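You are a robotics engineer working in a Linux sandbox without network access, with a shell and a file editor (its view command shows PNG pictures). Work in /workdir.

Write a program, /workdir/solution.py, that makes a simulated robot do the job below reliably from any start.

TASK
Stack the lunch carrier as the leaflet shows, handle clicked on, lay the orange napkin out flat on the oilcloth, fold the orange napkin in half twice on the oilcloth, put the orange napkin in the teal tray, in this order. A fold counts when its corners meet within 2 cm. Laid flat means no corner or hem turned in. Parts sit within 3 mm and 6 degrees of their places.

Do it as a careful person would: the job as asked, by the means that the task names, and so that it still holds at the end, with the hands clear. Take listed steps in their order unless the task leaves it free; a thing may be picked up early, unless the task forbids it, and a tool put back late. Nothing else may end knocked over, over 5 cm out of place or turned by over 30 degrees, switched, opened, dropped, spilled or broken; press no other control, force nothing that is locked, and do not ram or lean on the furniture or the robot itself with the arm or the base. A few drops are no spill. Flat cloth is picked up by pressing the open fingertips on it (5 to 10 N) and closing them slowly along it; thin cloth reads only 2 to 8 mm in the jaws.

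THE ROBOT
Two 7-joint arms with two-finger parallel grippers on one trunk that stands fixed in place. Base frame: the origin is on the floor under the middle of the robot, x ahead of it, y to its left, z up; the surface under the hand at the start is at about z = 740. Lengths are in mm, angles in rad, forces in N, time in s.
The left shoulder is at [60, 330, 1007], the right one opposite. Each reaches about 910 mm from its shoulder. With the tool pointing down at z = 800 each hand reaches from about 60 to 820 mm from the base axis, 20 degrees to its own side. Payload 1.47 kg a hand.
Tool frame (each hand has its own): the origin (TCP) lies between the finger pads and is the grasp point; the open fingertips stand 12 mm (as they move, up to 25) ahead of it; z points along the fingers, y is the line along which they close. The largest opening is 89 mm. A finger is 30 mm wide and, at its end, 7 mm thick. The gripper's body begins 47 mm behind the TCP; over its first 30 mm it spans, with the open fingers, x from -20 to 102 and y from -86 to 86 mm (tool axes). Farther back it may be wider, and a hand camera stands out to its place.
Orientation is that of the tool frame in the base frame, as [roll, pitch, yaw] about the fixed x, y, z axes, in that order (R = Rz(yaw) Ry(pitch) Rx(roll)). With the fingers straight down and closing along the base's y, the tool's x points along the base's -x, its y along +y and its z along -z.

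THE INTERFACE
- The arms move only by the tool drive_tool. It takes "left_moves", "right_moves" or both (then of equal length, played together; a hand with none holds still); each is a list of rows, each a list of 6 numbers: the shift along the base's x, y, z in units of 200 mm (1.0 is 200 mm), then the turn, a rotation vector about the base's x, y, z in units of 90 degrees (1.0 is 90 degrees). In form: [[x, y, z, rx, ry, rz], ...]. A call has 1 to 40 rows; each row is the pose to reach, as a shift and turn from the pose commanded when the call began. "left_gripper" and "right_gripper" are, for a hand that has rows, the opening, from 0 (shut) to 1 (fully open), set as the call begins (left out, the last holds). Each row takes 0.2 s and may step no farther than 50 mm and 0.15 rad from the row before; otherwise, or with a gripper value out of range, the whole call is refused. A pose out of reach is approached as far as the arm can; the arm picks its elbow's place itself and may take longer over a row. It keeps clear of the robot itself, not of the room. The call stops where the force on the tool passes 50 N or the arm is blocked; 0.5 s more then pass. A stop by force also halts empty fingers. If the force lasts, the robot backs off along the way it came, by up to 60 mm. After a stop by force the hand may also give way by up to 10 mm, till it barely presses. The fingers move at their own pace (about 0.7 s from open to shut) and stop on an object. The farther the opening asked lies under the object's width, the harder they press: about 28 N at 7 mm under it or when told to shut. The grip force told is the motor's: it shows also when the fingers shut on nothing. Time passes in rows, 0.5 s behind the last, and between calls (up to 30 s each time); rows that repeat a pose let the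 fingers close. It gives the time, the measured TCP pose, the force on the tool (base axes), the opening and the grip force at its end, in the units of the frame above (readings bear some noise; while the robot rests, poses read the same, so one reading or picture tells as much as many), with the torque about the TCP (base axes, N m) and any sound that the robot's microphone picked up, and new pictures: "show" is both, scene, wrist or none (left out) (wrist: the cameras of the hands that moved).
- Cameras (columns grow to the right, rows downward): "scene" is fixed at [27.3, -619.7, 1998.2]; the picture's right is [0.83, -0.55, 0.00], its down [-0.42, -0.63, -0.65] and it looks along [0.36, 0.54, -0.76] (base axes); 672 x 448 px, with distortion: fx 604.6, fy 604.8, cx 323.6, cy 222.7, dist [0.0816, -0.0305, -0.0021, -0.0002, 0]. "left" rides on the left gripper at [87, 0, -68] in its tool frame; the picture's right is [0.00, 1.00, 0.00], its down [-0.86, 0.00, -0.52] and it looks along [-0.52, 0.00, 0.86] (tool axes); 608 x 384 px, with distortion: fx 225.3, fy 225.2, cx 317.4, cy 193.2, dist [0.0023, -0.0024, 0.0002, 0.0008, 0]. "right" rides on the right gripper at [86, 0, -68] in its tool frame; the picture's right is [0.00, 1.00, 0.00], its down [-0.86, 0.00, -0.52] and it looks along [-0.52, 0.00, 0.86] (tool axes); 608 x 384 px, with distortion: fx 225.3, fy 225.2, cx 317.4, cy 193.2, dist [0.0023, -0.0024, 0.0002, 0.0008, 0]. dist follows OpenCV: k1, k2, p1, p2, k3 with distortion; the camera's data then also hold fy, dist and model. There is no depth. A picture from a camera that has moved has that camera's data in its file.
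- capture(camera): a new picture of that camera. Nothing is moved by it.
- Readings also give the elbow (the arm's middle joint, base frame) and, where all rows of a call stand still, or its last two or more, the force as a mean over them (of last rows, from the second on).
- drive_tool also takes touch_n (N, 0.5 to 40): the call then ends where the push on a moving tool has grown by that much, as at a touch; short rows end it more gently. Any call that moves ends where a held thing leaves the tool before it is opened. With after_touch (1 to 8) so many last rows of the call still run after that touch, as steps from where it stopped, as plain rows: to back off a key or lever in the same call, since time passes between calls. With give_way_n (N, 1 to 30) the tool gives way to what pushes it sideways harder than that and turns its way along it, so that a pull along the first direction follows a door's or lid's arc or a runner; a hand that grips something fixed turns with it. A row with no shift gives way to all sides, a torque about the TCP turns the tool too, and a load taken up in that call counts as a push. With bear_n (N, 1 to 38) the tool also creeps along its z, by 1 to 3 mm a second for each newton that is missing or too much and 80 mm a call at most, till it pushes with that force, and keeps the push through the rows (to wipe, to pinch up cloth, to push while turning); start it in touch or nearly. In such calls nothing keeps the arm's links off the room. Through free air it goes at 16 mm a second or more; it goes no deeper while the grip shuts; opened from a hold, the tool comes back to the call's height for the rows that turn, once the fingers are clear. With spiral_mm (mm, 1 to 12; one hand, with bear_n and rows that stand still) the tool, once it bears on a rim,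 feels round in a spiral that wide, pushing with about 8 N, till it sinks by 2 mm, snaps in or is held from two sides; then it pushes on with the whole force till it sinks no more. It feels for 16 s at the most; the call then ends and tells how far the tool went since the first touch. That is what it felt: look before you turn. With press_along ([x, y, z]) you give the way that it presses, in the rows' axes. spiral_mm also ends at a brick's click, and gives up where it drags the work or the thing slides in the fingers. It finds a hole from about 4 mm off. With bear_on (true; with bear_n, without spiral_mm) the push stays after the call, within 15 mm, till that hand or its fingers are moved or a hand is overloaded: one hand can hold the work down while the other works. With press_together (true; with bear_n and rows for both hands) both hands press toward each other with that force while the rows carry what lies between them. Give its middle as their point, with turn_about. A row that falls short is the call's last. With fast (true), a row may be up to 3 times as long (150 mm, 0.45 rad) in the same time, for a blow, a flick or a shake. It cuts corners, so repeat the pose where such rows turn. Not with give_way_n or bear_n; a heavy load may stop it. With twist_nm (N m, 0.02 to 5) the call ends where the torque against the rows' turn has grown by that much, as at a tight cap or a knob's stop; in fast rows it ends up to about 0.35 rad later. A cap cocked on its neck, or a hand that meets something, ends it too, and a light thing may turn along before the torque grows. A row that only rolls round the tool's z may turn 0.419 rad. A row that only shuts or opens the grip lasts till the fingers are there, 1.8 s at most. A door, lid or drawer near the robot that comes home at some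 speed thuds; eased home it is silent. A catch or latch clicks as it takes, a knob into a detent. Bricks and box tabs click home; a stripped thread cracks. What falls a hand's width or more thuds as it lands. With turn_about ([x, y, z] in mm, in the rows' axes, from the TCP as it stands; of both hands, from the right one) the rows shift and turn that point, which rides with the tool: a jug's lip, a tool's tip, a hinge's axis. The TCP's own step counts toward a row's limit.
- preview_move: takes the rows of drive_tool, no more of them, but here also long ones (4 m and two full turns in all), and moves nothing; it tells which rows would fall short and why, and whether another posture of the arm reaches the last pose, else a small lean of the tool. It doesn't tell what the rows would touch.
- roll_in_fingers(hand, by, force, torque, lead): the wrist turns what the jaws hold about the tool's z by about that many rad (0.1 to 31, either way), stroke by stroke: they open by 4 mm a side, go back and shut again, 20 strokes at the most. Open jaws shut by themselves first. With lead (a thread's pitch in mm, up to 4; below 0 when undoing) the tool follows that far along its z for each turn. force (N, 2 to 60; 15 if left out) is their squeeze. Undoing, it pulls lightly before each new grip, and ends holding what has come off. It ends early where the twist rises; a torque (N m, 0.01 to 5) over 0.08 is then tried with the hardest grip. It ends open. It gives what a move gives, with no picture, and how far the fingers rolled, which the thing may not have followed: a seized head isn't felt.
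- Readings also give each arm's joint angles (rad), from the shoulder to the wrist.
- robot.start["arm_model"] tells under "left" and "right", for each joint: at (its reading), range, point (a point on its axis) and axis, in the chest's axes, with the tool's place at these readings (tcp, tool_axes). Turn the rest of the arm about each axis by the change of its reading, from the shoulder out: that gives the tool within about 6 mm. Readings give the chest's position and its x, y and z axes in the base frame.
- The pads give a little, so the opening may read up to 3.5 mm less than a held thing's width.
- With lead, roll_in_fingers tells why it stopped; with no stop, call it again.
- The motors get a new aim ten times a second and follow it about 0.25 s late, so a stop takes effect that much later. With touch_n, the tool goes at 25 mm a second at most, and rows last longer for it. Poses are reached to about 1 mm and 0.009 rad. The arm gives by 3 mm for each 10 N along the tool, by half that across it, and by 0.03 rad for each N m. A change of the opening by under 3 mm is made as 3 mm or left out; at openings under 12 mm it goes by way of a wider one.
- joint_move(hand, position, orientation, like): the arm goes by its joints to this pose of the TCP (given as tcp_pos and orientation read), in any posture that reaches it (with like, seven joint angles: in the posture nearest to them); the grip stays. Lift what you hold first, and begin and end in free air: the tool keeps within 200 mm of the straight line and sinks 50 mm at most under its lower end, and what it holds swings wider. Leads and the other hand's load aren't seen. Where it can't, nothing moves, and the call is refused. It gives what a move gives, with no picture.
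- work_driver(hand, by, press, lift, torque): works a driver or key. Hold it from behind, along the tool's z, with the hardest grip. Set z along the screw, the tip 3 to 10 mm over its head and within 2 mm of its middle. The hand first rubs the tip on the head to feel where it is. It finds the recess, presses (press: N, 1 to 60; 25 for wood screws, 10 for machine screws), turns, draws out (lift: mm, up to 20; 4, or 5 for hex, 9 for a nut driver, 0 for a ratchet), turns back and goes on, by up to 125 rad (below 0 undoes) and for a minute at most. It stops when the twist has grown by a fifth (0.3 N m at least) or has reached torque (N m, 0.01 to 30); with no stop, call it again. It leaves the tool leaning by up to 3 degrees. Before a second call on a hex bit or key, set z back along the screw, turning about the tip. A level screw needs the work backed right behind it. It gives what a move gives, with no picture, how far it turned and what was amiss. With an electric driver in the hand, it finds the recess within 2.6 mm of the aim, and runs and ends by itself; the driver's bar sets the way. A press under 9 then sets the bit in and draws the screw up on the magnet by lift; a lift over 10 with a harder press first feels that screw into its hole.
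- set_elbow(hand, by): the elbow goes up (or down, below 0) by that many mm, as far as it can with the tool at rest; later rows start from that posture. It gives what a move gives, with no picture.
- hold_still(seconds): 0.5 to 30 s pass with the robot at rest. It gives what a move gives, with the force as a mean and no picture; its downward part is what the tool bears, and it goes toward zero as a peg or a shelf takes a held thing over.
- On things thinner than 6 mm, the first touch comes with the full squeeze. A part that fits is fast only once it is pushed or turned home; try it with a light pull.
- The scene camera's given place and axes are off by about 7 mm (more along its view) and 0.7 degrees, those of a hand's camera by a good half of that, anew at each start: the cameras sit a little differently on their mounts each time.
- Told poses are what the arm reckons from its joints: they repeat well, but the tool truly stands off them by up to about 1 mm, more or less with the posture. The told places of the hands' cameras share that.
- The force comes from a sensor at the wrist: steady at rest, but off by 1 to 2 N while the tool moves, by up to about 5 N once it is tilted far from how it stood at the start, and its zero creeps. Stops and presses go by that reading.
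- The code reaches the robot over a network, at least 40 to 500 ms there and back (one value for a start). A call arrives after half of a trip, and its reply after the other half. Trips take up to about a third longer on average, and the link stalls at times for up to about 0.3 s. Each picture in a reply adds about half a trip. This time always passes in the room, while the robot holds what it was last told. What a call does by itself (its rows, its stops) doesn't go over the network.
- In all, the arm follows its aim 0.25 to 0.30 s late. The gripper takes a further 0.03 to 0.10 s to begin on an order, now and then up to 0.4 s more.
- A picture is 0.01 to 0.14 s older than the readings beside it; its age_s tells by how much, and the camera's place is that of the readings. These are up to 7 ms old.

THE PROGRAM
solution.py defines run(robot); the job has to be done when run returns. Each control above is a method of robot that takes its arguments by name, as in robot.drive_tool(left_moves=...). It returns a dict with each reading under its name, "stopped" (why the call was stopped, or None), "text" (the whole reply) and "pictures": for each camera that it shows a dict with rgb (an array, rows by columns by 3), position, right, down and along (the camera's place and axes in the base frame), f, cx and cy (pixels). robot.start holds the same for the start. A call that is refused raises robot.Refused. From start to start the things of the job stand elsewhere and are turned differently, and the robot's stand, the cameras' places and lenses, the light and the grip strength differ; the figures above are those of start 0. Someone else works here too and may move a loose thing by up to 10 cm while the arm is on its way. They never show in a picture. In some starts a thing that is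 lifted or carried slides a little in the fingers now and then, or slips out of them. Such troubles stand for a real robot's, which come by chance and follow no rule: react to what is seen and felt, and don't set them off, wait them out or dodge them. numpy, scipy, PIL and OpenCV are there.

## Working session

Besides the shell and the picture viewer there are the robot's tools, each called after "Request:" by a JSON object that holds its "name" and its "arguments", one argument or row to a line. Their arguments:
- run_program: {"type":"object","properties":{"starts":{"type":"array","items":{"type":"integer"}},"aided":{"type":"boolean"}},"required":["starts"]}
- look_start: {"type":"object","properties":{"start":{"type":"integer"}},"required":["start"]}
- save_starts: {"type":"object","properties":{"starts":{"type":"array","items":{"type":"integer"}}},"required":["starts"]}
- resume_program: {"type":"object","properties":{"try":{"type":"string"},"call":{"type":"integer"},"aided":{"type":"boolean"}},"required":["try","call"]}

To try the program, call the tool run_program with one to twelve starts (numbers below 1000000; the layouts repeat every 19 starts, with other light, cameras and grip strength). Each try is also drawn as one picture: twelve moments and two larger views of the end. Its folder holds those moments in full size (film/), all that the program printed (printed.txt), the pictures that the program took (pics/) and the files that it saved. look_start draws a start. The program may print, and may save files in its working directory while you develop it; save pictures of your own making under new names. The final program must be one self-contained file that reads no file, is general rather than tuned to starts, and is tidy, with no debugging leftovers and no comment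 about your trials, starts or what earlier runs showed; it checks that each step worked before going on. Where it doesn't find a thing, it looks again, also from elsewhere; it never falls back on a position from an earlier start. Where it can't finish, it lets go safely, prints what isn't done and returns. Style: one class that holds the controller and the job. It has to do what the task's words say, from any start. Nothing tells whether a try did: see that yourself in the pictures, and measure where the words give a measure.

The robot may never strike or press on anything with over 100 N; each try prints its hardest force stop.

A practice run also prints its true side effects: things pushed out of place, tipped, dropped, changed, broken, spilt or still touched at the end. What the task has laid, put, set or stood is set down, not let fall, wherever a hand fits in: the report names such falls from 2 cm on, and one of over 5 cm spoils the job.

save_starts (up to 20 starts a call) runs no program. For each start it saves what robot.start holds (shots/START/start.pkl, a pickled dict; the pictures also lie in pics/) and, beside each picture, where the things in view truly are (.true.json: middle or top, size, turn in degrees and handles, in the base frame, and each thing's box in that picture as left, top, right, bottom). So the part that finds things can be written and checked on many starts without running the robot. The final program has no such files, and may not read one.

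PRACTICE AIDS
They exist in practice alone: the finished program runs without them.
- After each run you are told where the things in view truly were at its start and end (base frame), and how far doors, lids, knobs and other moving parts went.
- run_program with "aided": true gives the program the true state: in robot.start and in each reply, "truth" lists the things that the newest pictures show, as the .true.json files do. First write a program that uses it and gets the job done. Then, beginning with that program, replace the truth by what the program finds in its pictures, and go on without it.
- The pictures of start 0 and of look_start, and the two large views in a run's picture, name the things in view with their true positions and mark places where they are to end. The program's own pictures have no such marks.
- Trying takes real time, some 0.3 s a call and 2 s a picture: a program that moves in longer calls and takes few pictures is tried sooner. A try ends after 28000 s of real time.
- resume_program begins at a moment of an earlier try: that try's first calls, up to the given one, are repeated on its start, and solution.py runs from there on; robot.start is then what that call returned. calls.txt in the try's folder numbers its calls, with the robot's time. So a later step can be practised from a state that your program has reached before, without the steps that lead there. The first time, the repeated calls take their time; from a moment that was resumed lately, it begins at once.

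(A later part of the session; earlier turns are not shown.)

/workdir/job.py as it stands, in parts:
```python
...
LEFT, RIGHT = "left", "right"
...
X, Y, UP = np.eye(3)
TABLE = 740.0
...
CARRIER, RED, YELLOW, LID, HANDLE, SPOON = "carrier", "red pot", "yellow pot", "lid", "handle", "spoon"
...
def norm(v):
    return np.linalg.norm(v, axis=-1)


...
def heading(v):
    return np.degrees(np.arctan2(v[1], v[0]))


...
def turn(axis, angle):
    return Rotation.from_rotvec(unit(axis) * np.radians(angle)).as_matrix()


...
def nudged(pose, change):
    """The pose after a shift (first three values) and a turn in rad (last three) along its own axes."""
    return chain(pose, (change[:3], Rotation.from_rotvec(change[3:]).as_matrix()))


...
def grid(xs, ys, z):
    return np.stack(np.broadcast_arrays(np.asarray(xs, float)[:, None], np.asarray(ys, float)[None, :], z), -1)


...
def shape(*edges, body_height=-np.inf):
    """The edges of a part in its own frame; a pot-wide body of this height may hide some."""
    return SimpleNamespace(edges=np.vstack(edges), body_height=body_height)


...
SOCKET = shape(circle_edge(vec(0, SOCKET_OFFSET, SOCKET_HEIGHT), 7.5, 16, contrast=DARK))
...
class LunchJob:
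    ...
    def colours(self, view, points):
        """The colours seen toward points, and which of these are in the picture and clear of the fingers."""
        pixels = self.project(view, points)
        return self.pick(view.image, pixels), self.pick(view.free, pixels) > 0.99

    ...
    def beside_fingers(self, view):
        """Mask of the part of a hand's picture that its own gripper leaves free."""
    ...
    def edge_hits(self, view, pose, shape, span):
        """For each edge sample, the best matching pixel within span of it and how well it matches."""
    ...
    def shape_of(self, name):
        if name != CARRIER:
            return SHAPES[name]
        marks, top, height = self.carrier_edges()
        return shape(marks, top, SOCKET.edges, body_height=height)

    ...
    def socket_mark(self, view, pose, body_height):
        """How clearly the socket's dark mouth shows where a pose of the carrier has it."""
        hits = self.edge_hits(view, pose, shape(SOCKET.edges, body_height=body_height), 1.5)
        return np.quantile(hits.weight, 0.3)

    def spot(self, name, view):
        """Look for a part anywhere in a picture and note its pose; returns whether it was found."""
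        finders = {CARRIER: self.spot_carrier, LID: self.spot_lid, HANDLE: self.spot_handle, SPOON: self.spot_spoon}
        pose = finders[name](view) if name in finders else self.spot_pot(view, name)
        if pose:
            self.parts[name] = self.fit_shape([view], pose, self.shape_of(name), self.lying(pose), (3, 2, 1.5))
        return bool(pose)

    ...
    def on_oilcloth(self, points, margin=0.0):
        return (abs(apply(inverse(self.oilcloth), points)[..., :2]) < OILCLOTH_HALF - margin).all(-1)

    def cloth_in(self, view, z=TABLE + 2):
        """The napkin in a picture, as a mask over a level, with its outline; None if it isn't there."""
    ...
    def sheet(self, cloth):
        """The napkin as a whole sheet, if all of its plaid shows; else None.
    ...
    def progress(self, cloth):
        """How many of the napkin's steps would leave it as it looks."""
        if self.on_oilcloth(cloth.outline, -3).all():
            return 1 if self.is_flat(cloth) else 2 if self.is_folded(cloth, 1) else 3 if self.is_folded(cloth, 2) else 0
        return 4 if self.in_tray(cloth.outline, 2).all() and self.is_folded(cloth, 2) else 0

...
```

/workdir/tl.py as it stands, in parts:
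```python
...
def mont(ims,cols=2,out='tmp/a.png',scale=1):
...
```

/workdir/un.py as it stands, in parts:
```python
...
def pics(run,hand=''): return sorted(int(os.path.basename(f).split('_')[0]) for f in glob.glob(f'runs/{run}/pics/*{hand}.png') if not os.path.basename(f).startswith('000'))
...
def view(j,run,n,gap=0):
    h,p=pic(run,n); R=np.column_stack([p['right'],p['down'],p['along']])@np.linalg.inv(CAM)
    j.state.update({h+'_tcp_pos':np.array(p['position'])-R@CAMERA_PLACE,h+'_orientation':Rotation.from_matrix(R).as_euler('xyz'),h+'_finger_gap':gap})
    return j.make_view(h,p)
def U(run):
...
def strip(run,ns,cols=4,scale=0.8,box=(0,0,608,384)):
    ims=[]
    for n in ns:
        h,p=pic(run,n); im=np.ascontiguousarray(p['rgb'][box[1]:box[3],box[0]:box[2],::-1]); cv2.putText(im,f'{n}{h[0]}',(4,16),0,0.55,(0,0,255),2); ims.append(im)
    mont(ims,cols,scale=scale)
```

View /workdir/tmp/a.png

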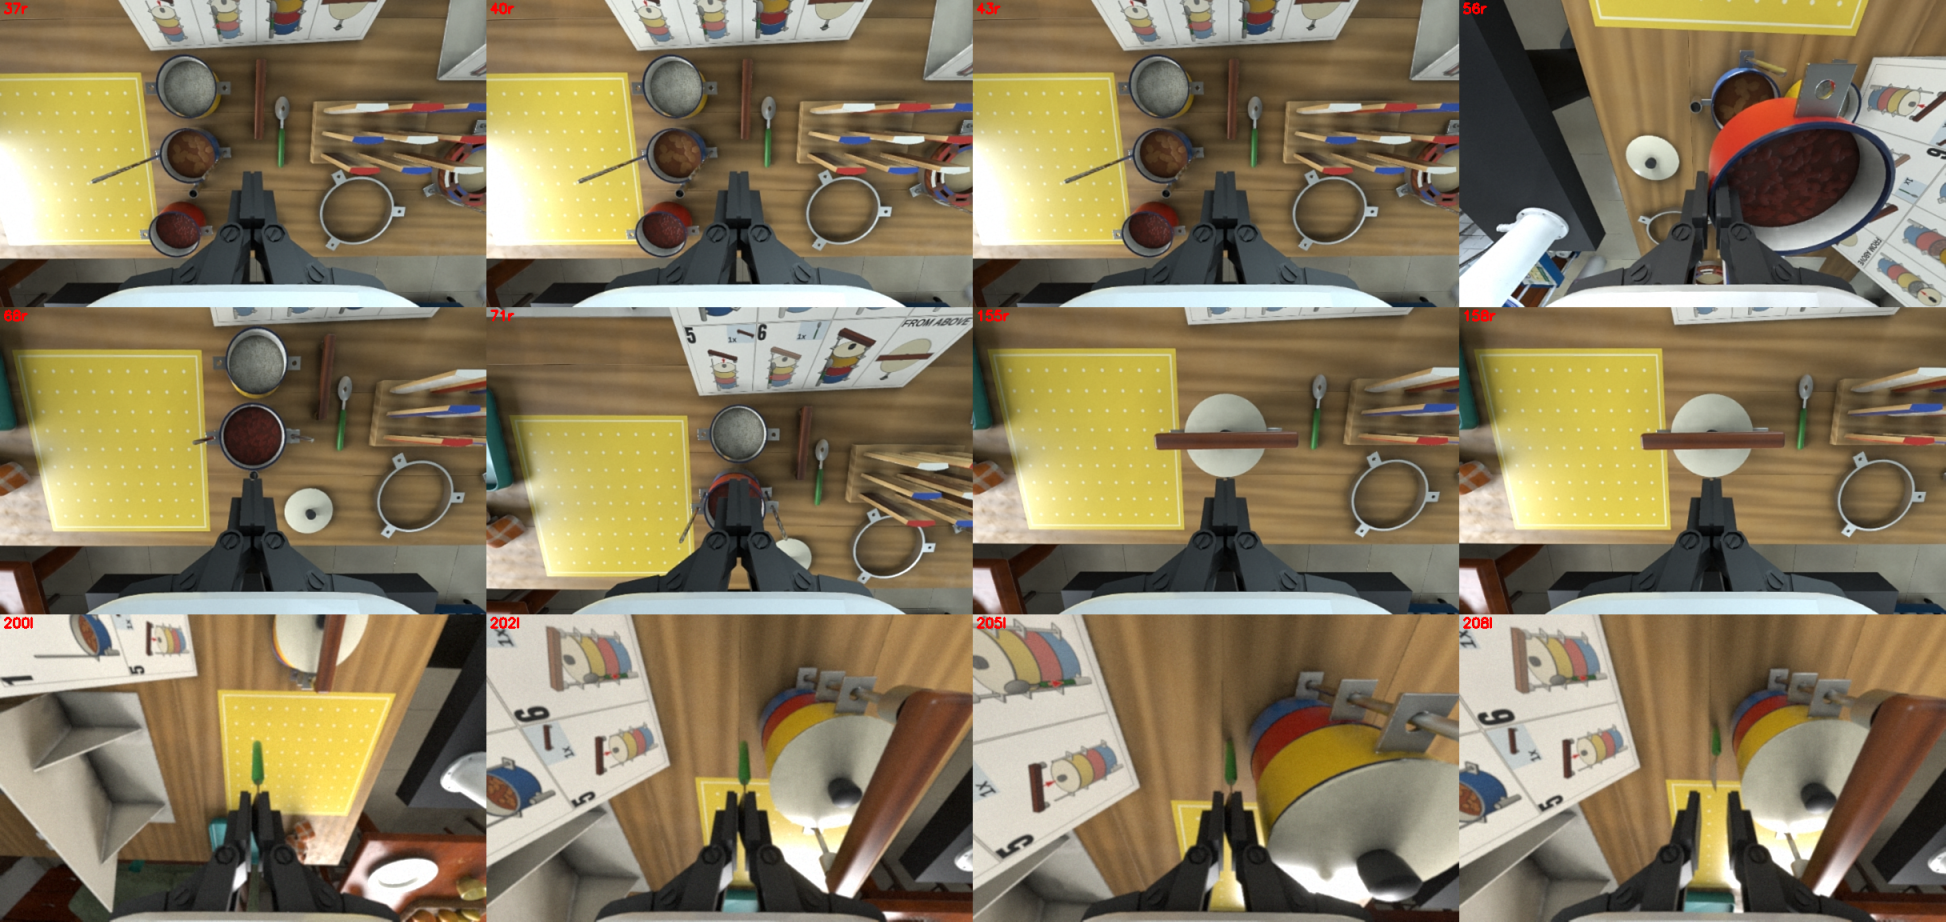

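```bash
cd /workdir; python - <<'E'
from un import *
r='087_start105'; j=U(r)
j.spot(CARRIER,view(j,r,37)); P=j.parts[CARRIER]
ST=[CARRIER,RED,YELLOW,LID,HANDLE]
for n in pics(r):
    if not 40<=n<=208: continue
    j.stack=ST[:1+(n>=68)+(n>=96)+(n>=130)+(n>=155)]
    j.parts={CARRIER:P}; v=view(j,r,n); ok=j.spot(CARRIER,v); p=j.parts[CARRIER]
    h=j.shape_of(CARRIER).body_height
    hits=[j.edge_hits(v,s,shape(SOCKET.edges,body_height=h),1.5) for s in (P,(P[0],P[1]@turn(UP,180)))]
    print(n,v.hand[0],len(j.stack),ok,p[0],'%.1f'%heading(p[1][:,1]),[round(float(j.socket_mark(v,s,h)),2) for s in (P,(P[0],P[1]@turn(UP,180)))],[int(x.seen.sum()) for x in hits])
E
```

```text
40 r 1 True [572.99  26.42 739.99] -178.2 [1.0, 0.09] [16, 16]
43 r 1 True [572.96  26.48 739.99] -178.2 [1.0, 0.15] [16, 16]
47 r 1 True [573.62  26.08 739.89] -178.6 [1.0, 0.0] [16, 12]
56 r 1 False [572.91  26.41 740.  ] -178.3 [1.0, 0.0] [16, 16]
68 r 2 True [571.75  26.3  740.08] -178.6 [0.0, 0.0] [1, 16]
71 r 2 False [572.91  26.41 740.  ] -178.3 [0.0, 0.0] [0, 16]
75 r 2 False [572.91  26.41 740.  ] -178.3 [0.0, 0.0] [0, 16]
85 r 2 False [572.91  26.41 740.  ] -178.3 [0.0, 0.0] [16, 16]
96 r 3 True [573.33  27.14 740.15] -178.2 [0.0, 0.0] [0, 13]
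99 r 3 True [573.28  27.47 740.06] -177.9 [0.0, 0.0] [5, 16]
103 r 3 True [572.24  27.46 740.02] -178.4 [1.0, 0.0] [16, 0]
106 r 3 False [572.91  26.41 740.  ] -178.3 [0.5, 0.0] [16, 0]
116 r 3 False [572.91  26.41 740.  ] -178.3 [0.0, 0.0] [10, 12]
130 r 4 True [572.81  27.15 739.89] -178.3 [0.0, 0.0] [0, 16]
133 r 4 False [572.91  26.41 740.  ] -178.3 [0.0, 0.0] [5, 16]
136 r 4 False [572.91  26.41 740.  ] -178.3 [0.0, 0.0] [0, 16]
146 r 4 False [572.91  26.41 740.  ] -178.3 [0.0, 0.0] [10, 13]
155 r 5 True [572.93  27.87 739.98] -179.1 [0.0, 0.0] [0, 16]
158 r 5 True [572.8   27.84 739.99] -179.1 [0.0, 0.0] [0, 16]
168 r 5 False [572.91  26.41 740.  ] -178.3 [0.0, 0.0] [5, 16]
171 r 5 False [572.91  26.41 740.  ] -178.3 [0.0, 0.0] [11, 0]
181 r 5 False [572.91  26.41 740.  ] -178.3 [0.0, 0.0] [0, 0]
192 l 5 True [572.05  27.53 739.94] -179.0 [1.0, 0.0] [16, 0]
193 r 5 False [572.91  26.41 740.  ] -178.3 [0.0, 0.0] [0, 0]
200 l 5 False [572.91  26.41 740.  ] -178.3 [0.0, 0.0] [0, 16]
202 l 5 False [572.91  26.41 740.  ] -178.3 [0.0, 0.0] [0, 16]
205 l 5 False [572.91  26.41 740.  ] -178.3 [0.0, 0.0] [0, 16]
208 l 5 False [572.91  26.41 740.  ] -178.3 [0.0, 0.0] [0, 16]
```

```bash
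cd /workdir; python - <<'E'
from un import *
r='087_start105'; j=U(r)
j.spot(CARRIER,view(j,r,37)); P=j.parts[CARRIER]
ST=[CARRIER,RED,YELLOW,LID,HANDLE]
for n,gap,k in ((47,24,1),(68,0,2),(75,24,2),(96,0,3),(106,44,3),(130,0,4),(136,30,4),(155,0,5),(158,0,5),(171,20,5)):
    j.stack=ST[:k]
    for g in (gap-1,gap,gap+1):
        j.parts={CARRIER:P}; v=view(j,r,n,max(g,0)); ok=j.spot(CARRIER,v); p=j.parts[CARRIER]
        print(n,g,ok,p[0].round(1),'%.1f'%heading(p[1][:,1]),end=' | ')
    print()
strip(r,[47,75,85,96,106,116,130,136,146,168,171,181],cols=4,scale=0.7)
E
sed -n '1,210p' runs/087_start105/calls.txt | grep capture | tr '\n' ';'
```

```text
47 23 True [573.6  26.1 739.9] -178.6 | 47 24 True [573.6  26.1 739.9] -178.6 | 47 25 True [573.6  26.1 739.9] -178.6 | 
68 -1 True [571.8  26.3 740.1] -178.6 | 68 0 True [571.8  26.3 740.1] -178.6 | 68 1 True [571.8  26.3 740.1] -178.6 | 
75 23 False [572.9  26.4 740. ] -178.3 | 75 24 False [572.9  26.4 740. ] -178.3 | 75 25 False [572.9  26.4 740. ] -178.3 | 
96 -1 True [573.3  27.1 740.1] -178.2 | 96 0 True [573.3  27.1 740.1] -178.2 | 96 1 True [573.3  27.1 740.1] -178.2 | 
106 43 False [572.9  26.4 740. ] -178.3 | 106 44 False [572.9  26.4 740. ] -178.3 | 106 45 False [572.9  26.4 740. ] -178.3 | 
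130 -1 True [572.8  27.2 739.9] -178.3 | 130 0 True [572.8  27.2 739.9] -178.3 | 130 1 True [572.8  27.2 739.9] -178.3 | 
136 29 False [572.9  26.4 740. ] -178.3 | 136 30 False [572.9  26.4 740. ] -178.3 | 136 31 False [572.9  26.4 740. ] -178.3 | 
155 -1 True [572.9  27.9 740. ] -179.1 | 155 0 True [572.9  27.9 740. ] -179.1 | 155 1 True [572.9  27.9 740. ] -179.2 | 
158 -1 True [572.8  27.8 740. ] -179.1 | 158 0 True [572.8  27.8 740. ] -179.1 | 158 1 True [572.8  27.8 740. ] -179.1 | 
171 19 False [572.9  26.4 740. ] -178.3 | 171 20 False [572.9  26.4 740. ] -178.3 | 171 21 False [572.9  26.4 740. ] -178.3 | 
5 8.6 s capture;8 10.8 s capture;11 15.0 s capture;15 22.5 s capture;20 30.6 s capture;23 34.2 s capture;27 41.3 s capture;30 45.9 s capture;33 47.7 s capture;36 49.3 s capture;39 54.7 s capture;47 65.2 s capture;56 81.1 s capture;59 83.2 s capture;62 87.1 s capture;70 97.9 s capture;79 111.7 s capture;82 114.0 s capture;85 118.1 s capture;88 122.1 s capture;96 134.9 s capture;108 150.3 s capture;111 152.6 s capture;114 155.2 s capture;122 167.6 s capture;130 180.2 s capture;133 181.9 s capture;142 197.8 s capture;145 200.3 s capture;153 214.6 s capture;163 228.0 s capture;164 228.2 s capture;170 240.5 s capture;172 244.0 s capture;175 248.4 s capture;178 251.2 s capture;182 256.8 s capture;185 260.1 s capture;188 262.7 s capture;208 295.5 s capture;
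```

View /workdir/tmp/a.png

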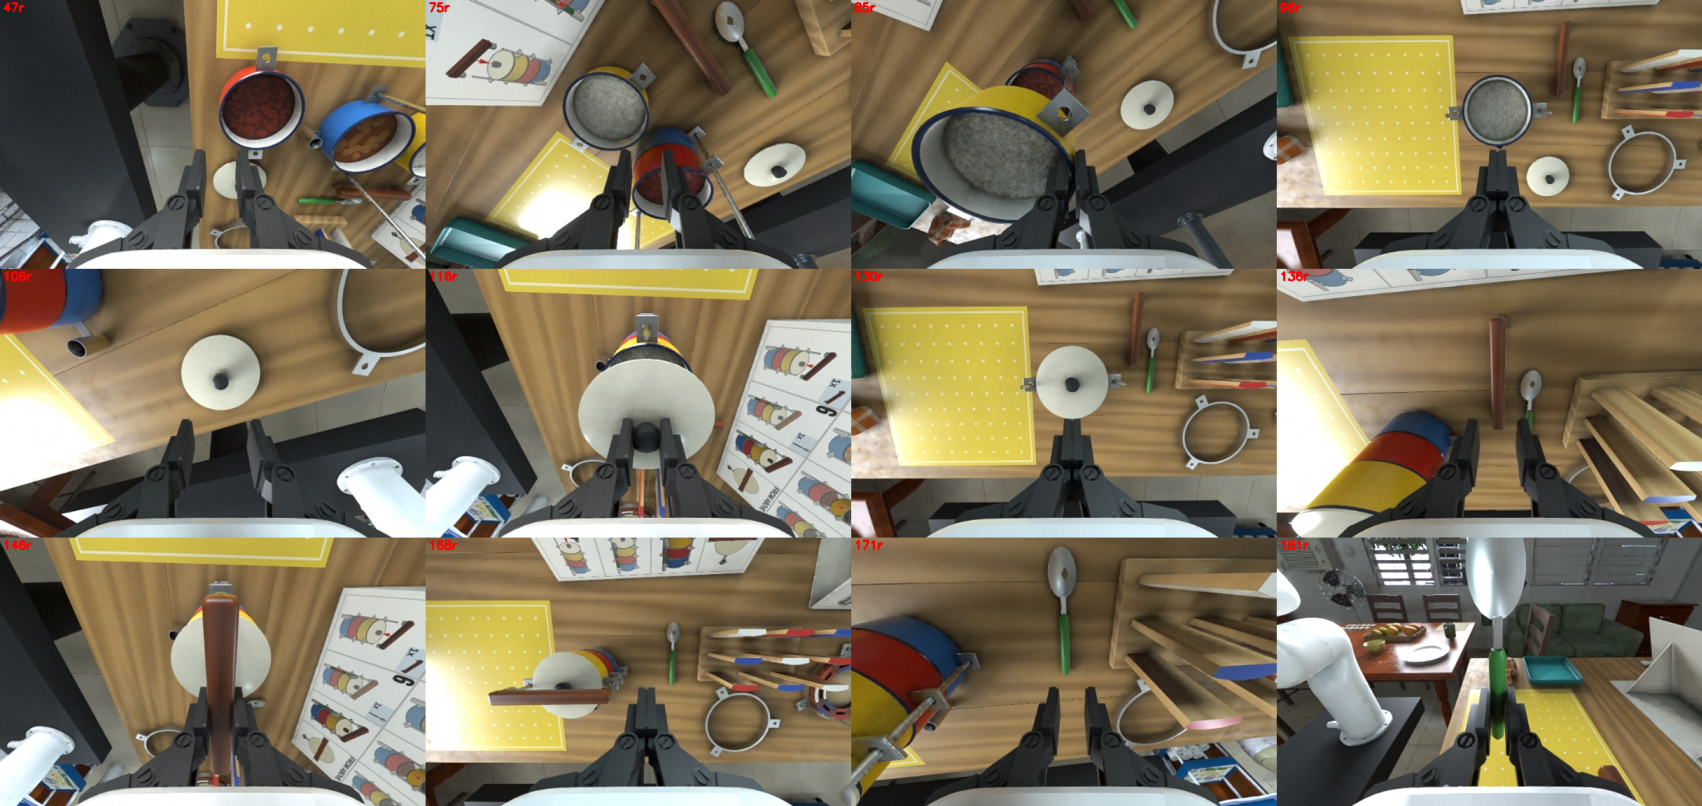

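```bash
cd /workdir; python - <<'E'
from un import *
r='087_start105'; j=U(r)
ST=[CARRIER,RED,YELLOW,LID,HANDLE]
j.spot(CARRIER,view(j,r,37)); P=j.parts[CARRIER]
sm=j.socket_mark; log=[]
j.socket_mark=lambda *a:(log.append(round(float(sm(*a)),2)),log[-1])[1]
for n,gap,k in ((68,0,2),(96,0,3),(130,0,4),(155,0,5),(158,0,5)):
    j.stack=ST[:k]; v=view(j,r,n,gap); out=[]
    for d in np.arange(-0.75,0.8,0.25):
        j.parts={CARRIER:(P[0],P[1]@turn(UP,d))}; log.clear(); ok=j.spot(CARRIER,v); out.append((int(heading(j.parts[CARRIER][1][:,1])),*log))
    print(n,out)
# the first look, at the picture that the program used
for n in (33,37):
    j.stack=ST[:1]; j.parts={}; log.clear(); print(n,j.spot(CARRIER,view(j,r,n)),log)
E
```

```text
68 [(-178, 0.0, 0.0), (-178, 0.0, 0.0), (-178, 0.0, 0.0), (-178, 0.0, 0.0), (-178, 0.0, 0.0), (-178, 0.0, 0.0), (-178, 0.0, 0.0)]
96 [(-178, 0.0, 0.0), (-178, 0.0, 0.0), (-178, 0.0, 0.0), (-178, 0.0, 0.0), (-178, 0.0, 0.0), (-178, 0.0, 0.0), (-178, 0.0, 0.0)]
130 [(-178, 0.0, 0.0), (-178, 0.0, 0.0), (-178, 0.0, 0.0), (-178, 0.0, 0.0), (-178, 0.0, 0.0), (-178, 0.0, 0.0), (-178, 0.0, 0.0)]
155 [(-179, 0.0, 0.0), (-179, 0.0, 0.0), (-179, 0.0, 0.0), (-179, 0.0, 0.0), (-179, 0.0, 0.0), (-179, 0.0, 0.0), (-179, 0.0, 0.0)]
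158 [(-179, 0.0, 0.0), (-179, 0.0, 0.0), (-179, 0.0, 0.0), (-179, 0.0, 0.0), (-179, 0.0, 0.0), (-179, 0.0, 0.0), (-179, 0.0, 0.0)]
33 False [0.0, 0.0]
37 True [0.08, 1.0]
```

```bash
cd /workdir; python - <<'E'
from un import *
import un
r='087_start105'; j=U(r)
ST=[CARRIER,RED,YELLOW,LID,HANDLE]
j.spot(CARRIER,view(j,r,37)); P=j.parts[CARRIER]
sm=j.socket_mark; log=[]
j.socket_mark=lambda *a:(log.append(round(float(sm(*a)),2)),log[-1])[1]
rng=np.random.default_rng(0); m0=j.mount[RIGHT].copy()
for n,gap,k in ((47,24,1),(68,0,2),(75,24,2),(96,0,3),(130,0,4),(136,30,4)):
    j.stack=ST[:k]; out=[]
    for d in range(5):
        j.mount[RIGHT]=m0+rng.normal(size=6)*[.3,.3,.3,.001,.001,.001]; v=view(j,r,n,gap+rng.random()*2); v.tool=nudged(v.tool,rng.normal(size=6)*[1,1,1,.003,.003,.003]); v.free=j.beside_fingers(v)
        j.parts={CARRIER:P}; log.clear(); ok=j.spot(CARRIER,v); out.append((ok,int(norm(j.parts[CARRIER][0]-P[0])),int(heading(j.parts[CARRIER][1][:,1])),*log))
    print(n,out)
r='087_start107'; j=U(r); print(pics(r)[:50]); ns=[n for n in pics(r) if n>j.first]
strip(r,ns[14:38],cols=6,scale=0.53)
E
```

```text
47 [(True, 0, -178, 1.0, 0.0), (True, 0, -178, 1.0, 0.0), (True, 0, -178, 1.0, 0.0), (True, 0, -178, 1.0, 0.0), (True, 1, -178, 1.0, 0.0)]
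68 [(True, 1, -178, 0.0, 0.0), (True, 1, -178, 0.0, 0.0), (True, 1, -178, 0.0, 0.24), (True, 0, -178, 0.0, 0.0), (True, 1, -178, 0.0, 0.0)]
75 [(False, 0, -178), (False, 0, -178), (False, 0, -178), (False, 0, -178), (False, 0, -178)]
96 [(True, 0, -178, 0.0, 0.0), (True, 1, -178, 0.0, 0.0), (True, 1, -178, 0.0, 0.0), (True, 2, -178, 0.0, 0.0), (True, 0, -178, 0.0, 0.0)]
130 [(True, 0, -178, 0.0, 0.0), (True, 1, -178, 0.0, 0.0), (True, 1, -178, 0.0, 0.0), (True, 1, -178, 0.0, 0.0), (True, 0, -178, 0.0, 0.0)]
136 [(False, 0, -178), (False, 0, -178), (False, 0, -178), (False, 0, -178), (False, 0, -178)]
[6, 9, 13, 18, 24, 28, 33, 37, 40, 43, 47, 52, 62, 73, 76, 80, 90, 101, 104, 108, 111, 121, 134, 138, 141, 151, 155, 158, 161, 165, 172, 175, 178, 182, 185, 194, 198, 204, 220, 223, 233, 236, 245, 255, 256, 262, 264, 267, 270, 275]
```

View /workdir/tmp/a.png

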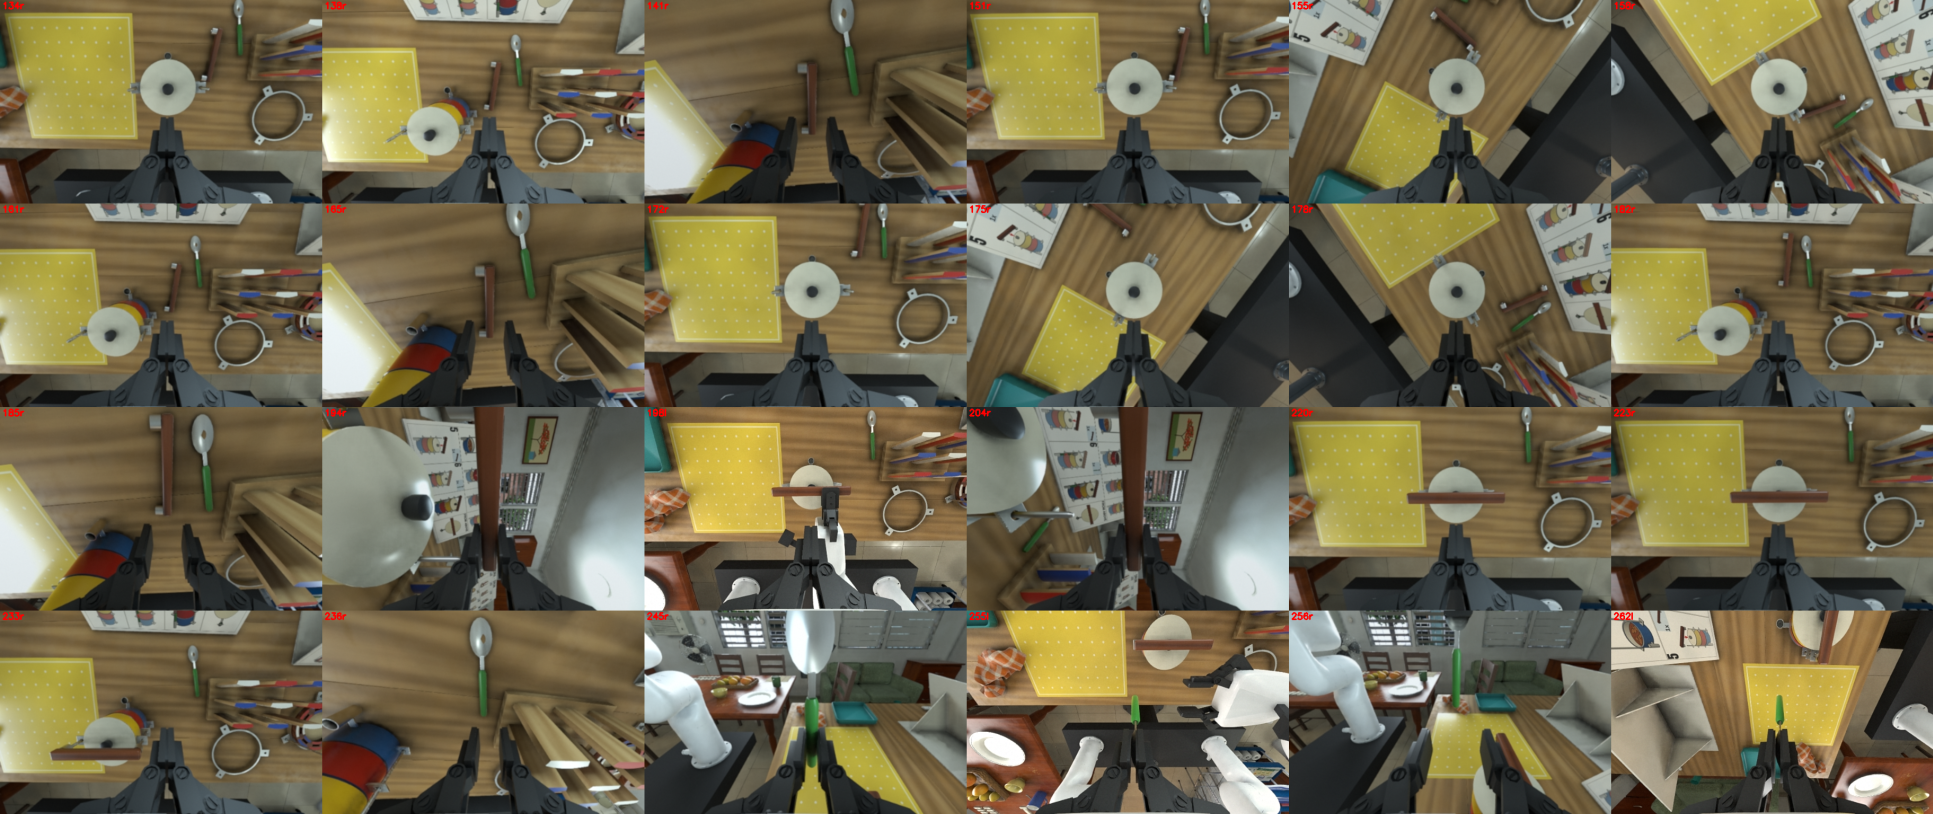

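```bash
cd /workdir; python - <<'E'
from un import *
r='087_start107'; j=U(r)
ST=[CARRIER,RED,YELLOW,LID,HANDLE]
j.spot(CARRIER,view(j,r,37)); P=j.parts[CARRIER]; j.stack=ST+[SPOON]
ns=[n for n in pics(r) if n>=262]
for n in ns:
    j.parts={CARRIER:P}; ok=j.spot(CARRIER,view(j,r,n)); p=j.parts[CARRIER]; print(n,ok and (p[0][:2].round().tolist(),int(heading(p[1][:,1]))),end='; ')
strip(r,ns[1:25],cols=6,scale=0.53)
E
```

```text
262 ([533.0, 23.0], 0); 264 ([533.0, 23.0], 0); 267 False; 270 ([533.0, 23.0], 1); 275 False; 278 False; 281 False; 303 False; 328 ([533.0, 24.0], 0); 331 ([533.0, 24.0], 1); 355 ([533.0, 24.0], 0); 358 ([533.0, 24.0], 0); 386 ([529.0, 36.0], -21); 389 ([530.0, 36.0], -21); 415 ([529.0, 36.0], -21); 418 ([529.0, 36.0], -21); 435 ([529.0, 37.0], -22); 455 False; 466 False; 477 False; 490 ([529.0, 36.0], -21); 501 False; 528 ([529.0, 35.0], -21); 540 False; 553 False; 566 False; 585 False; 
```

View /workdir/tmp/a.png

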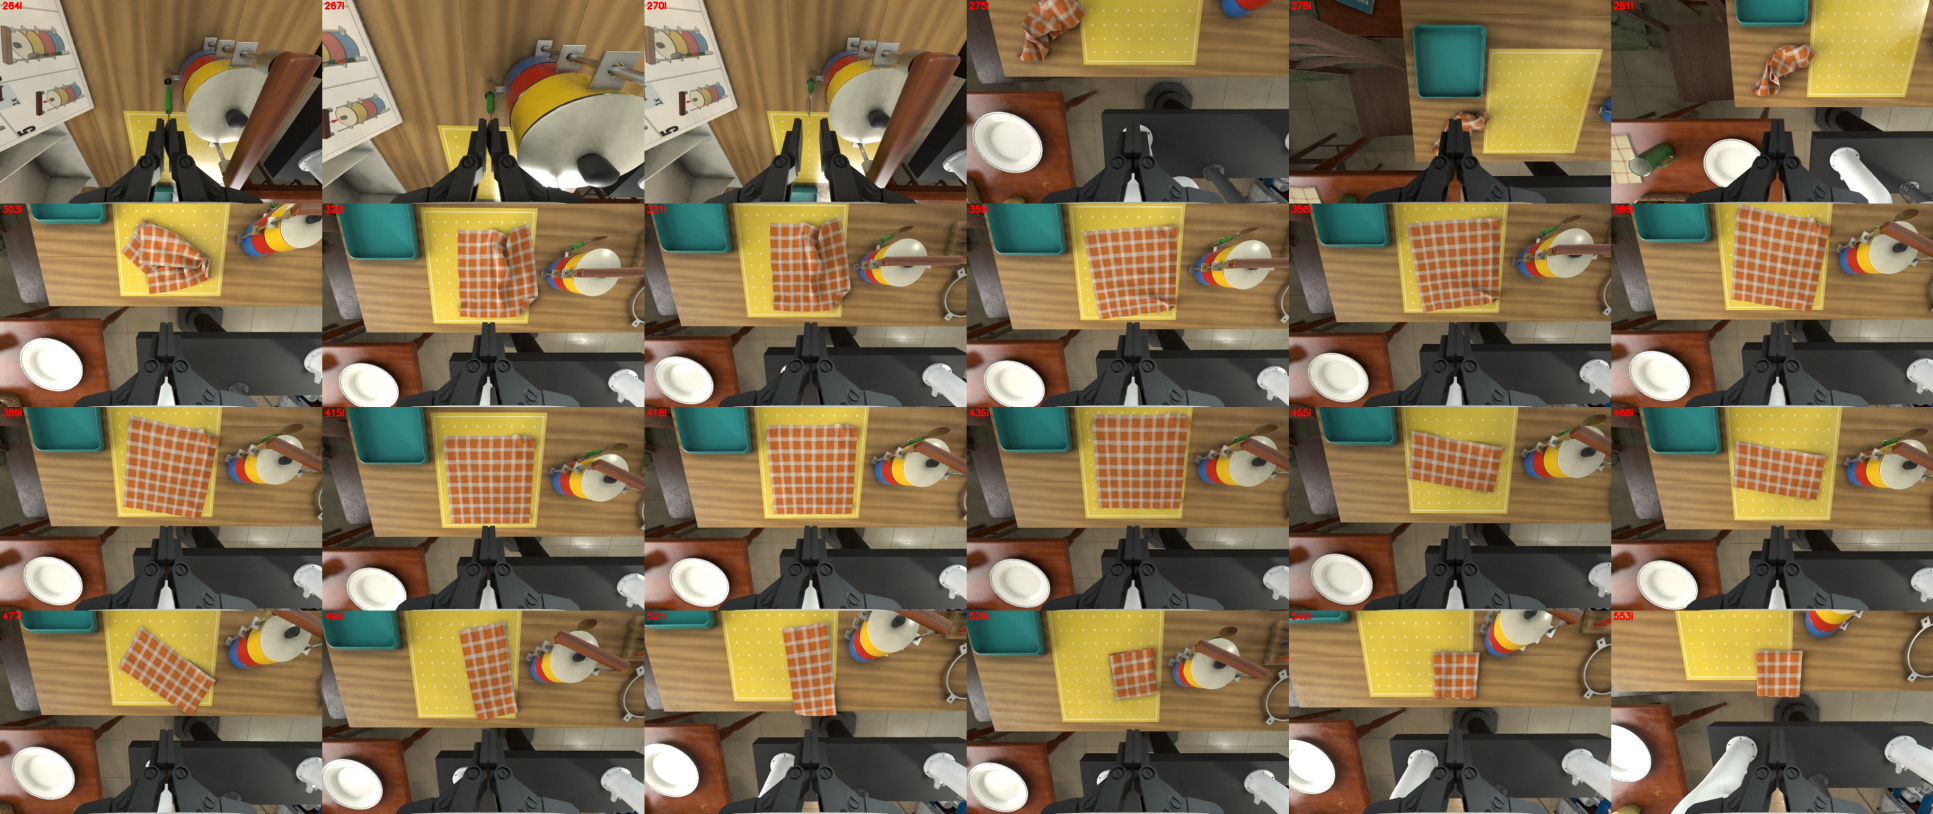

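```bash
cd /workdir; cat >> un.py <<'E'
def naps(run):
    """the last picture of each look at the napkin: (number, cloth, view)"""
    j=U(run); out=[]
    ns=[n for n in pics(run,'left') if n>200]
    for n,m in zip(ns,ns[1:]+[9999]):
        if m-n<=5: continue
        v=view(j,run,n)
        if v.tool[0][2]<1060 or v.tool[1][2,2]>-0.9: continue
        c=j.cloth_in(v)
        if c: out.append((n,c,v))
    return j,out
def tile(j,v,label,k=0.9,x=(-245,175),y=(-185,235),m=None):
    O=j.oilcloth[0] if m is None else m
    sp=grid(np.arange(O[0]+x[1],O[0]+x[0],-2/k),np.arange(O[1]+y[1],O[1]+y[0],-2/k),TABLE+2); col,_=j.colours(v,sp); col*=160/np.percentile(col[...,0],80)
    a=np.ascontiguousarray((1.15*col[...,::-1]).clip(0,255).astype(np.uint8)); cv2.putText(a,label,(2,11),0,0.4,(255,0,0),1); return a
def course(run,**k):
    j,ls=naps(run); ims=[]
    for n,c,v in ls:
        s=j.sheet(c); ims.append(tile(j,v,f"{n} p{j.progress(c) if j.on_oilcloth(c.outline,-3).all() else '-'} {c.share:.2f} {'%.1f'%s.flaw if s else ''}",**k))
    return ims
E
python - <<'E'
from un import *
mont(course('087_start112'),10,out='tmp/b.png')
E
```

```text
(no output)
```

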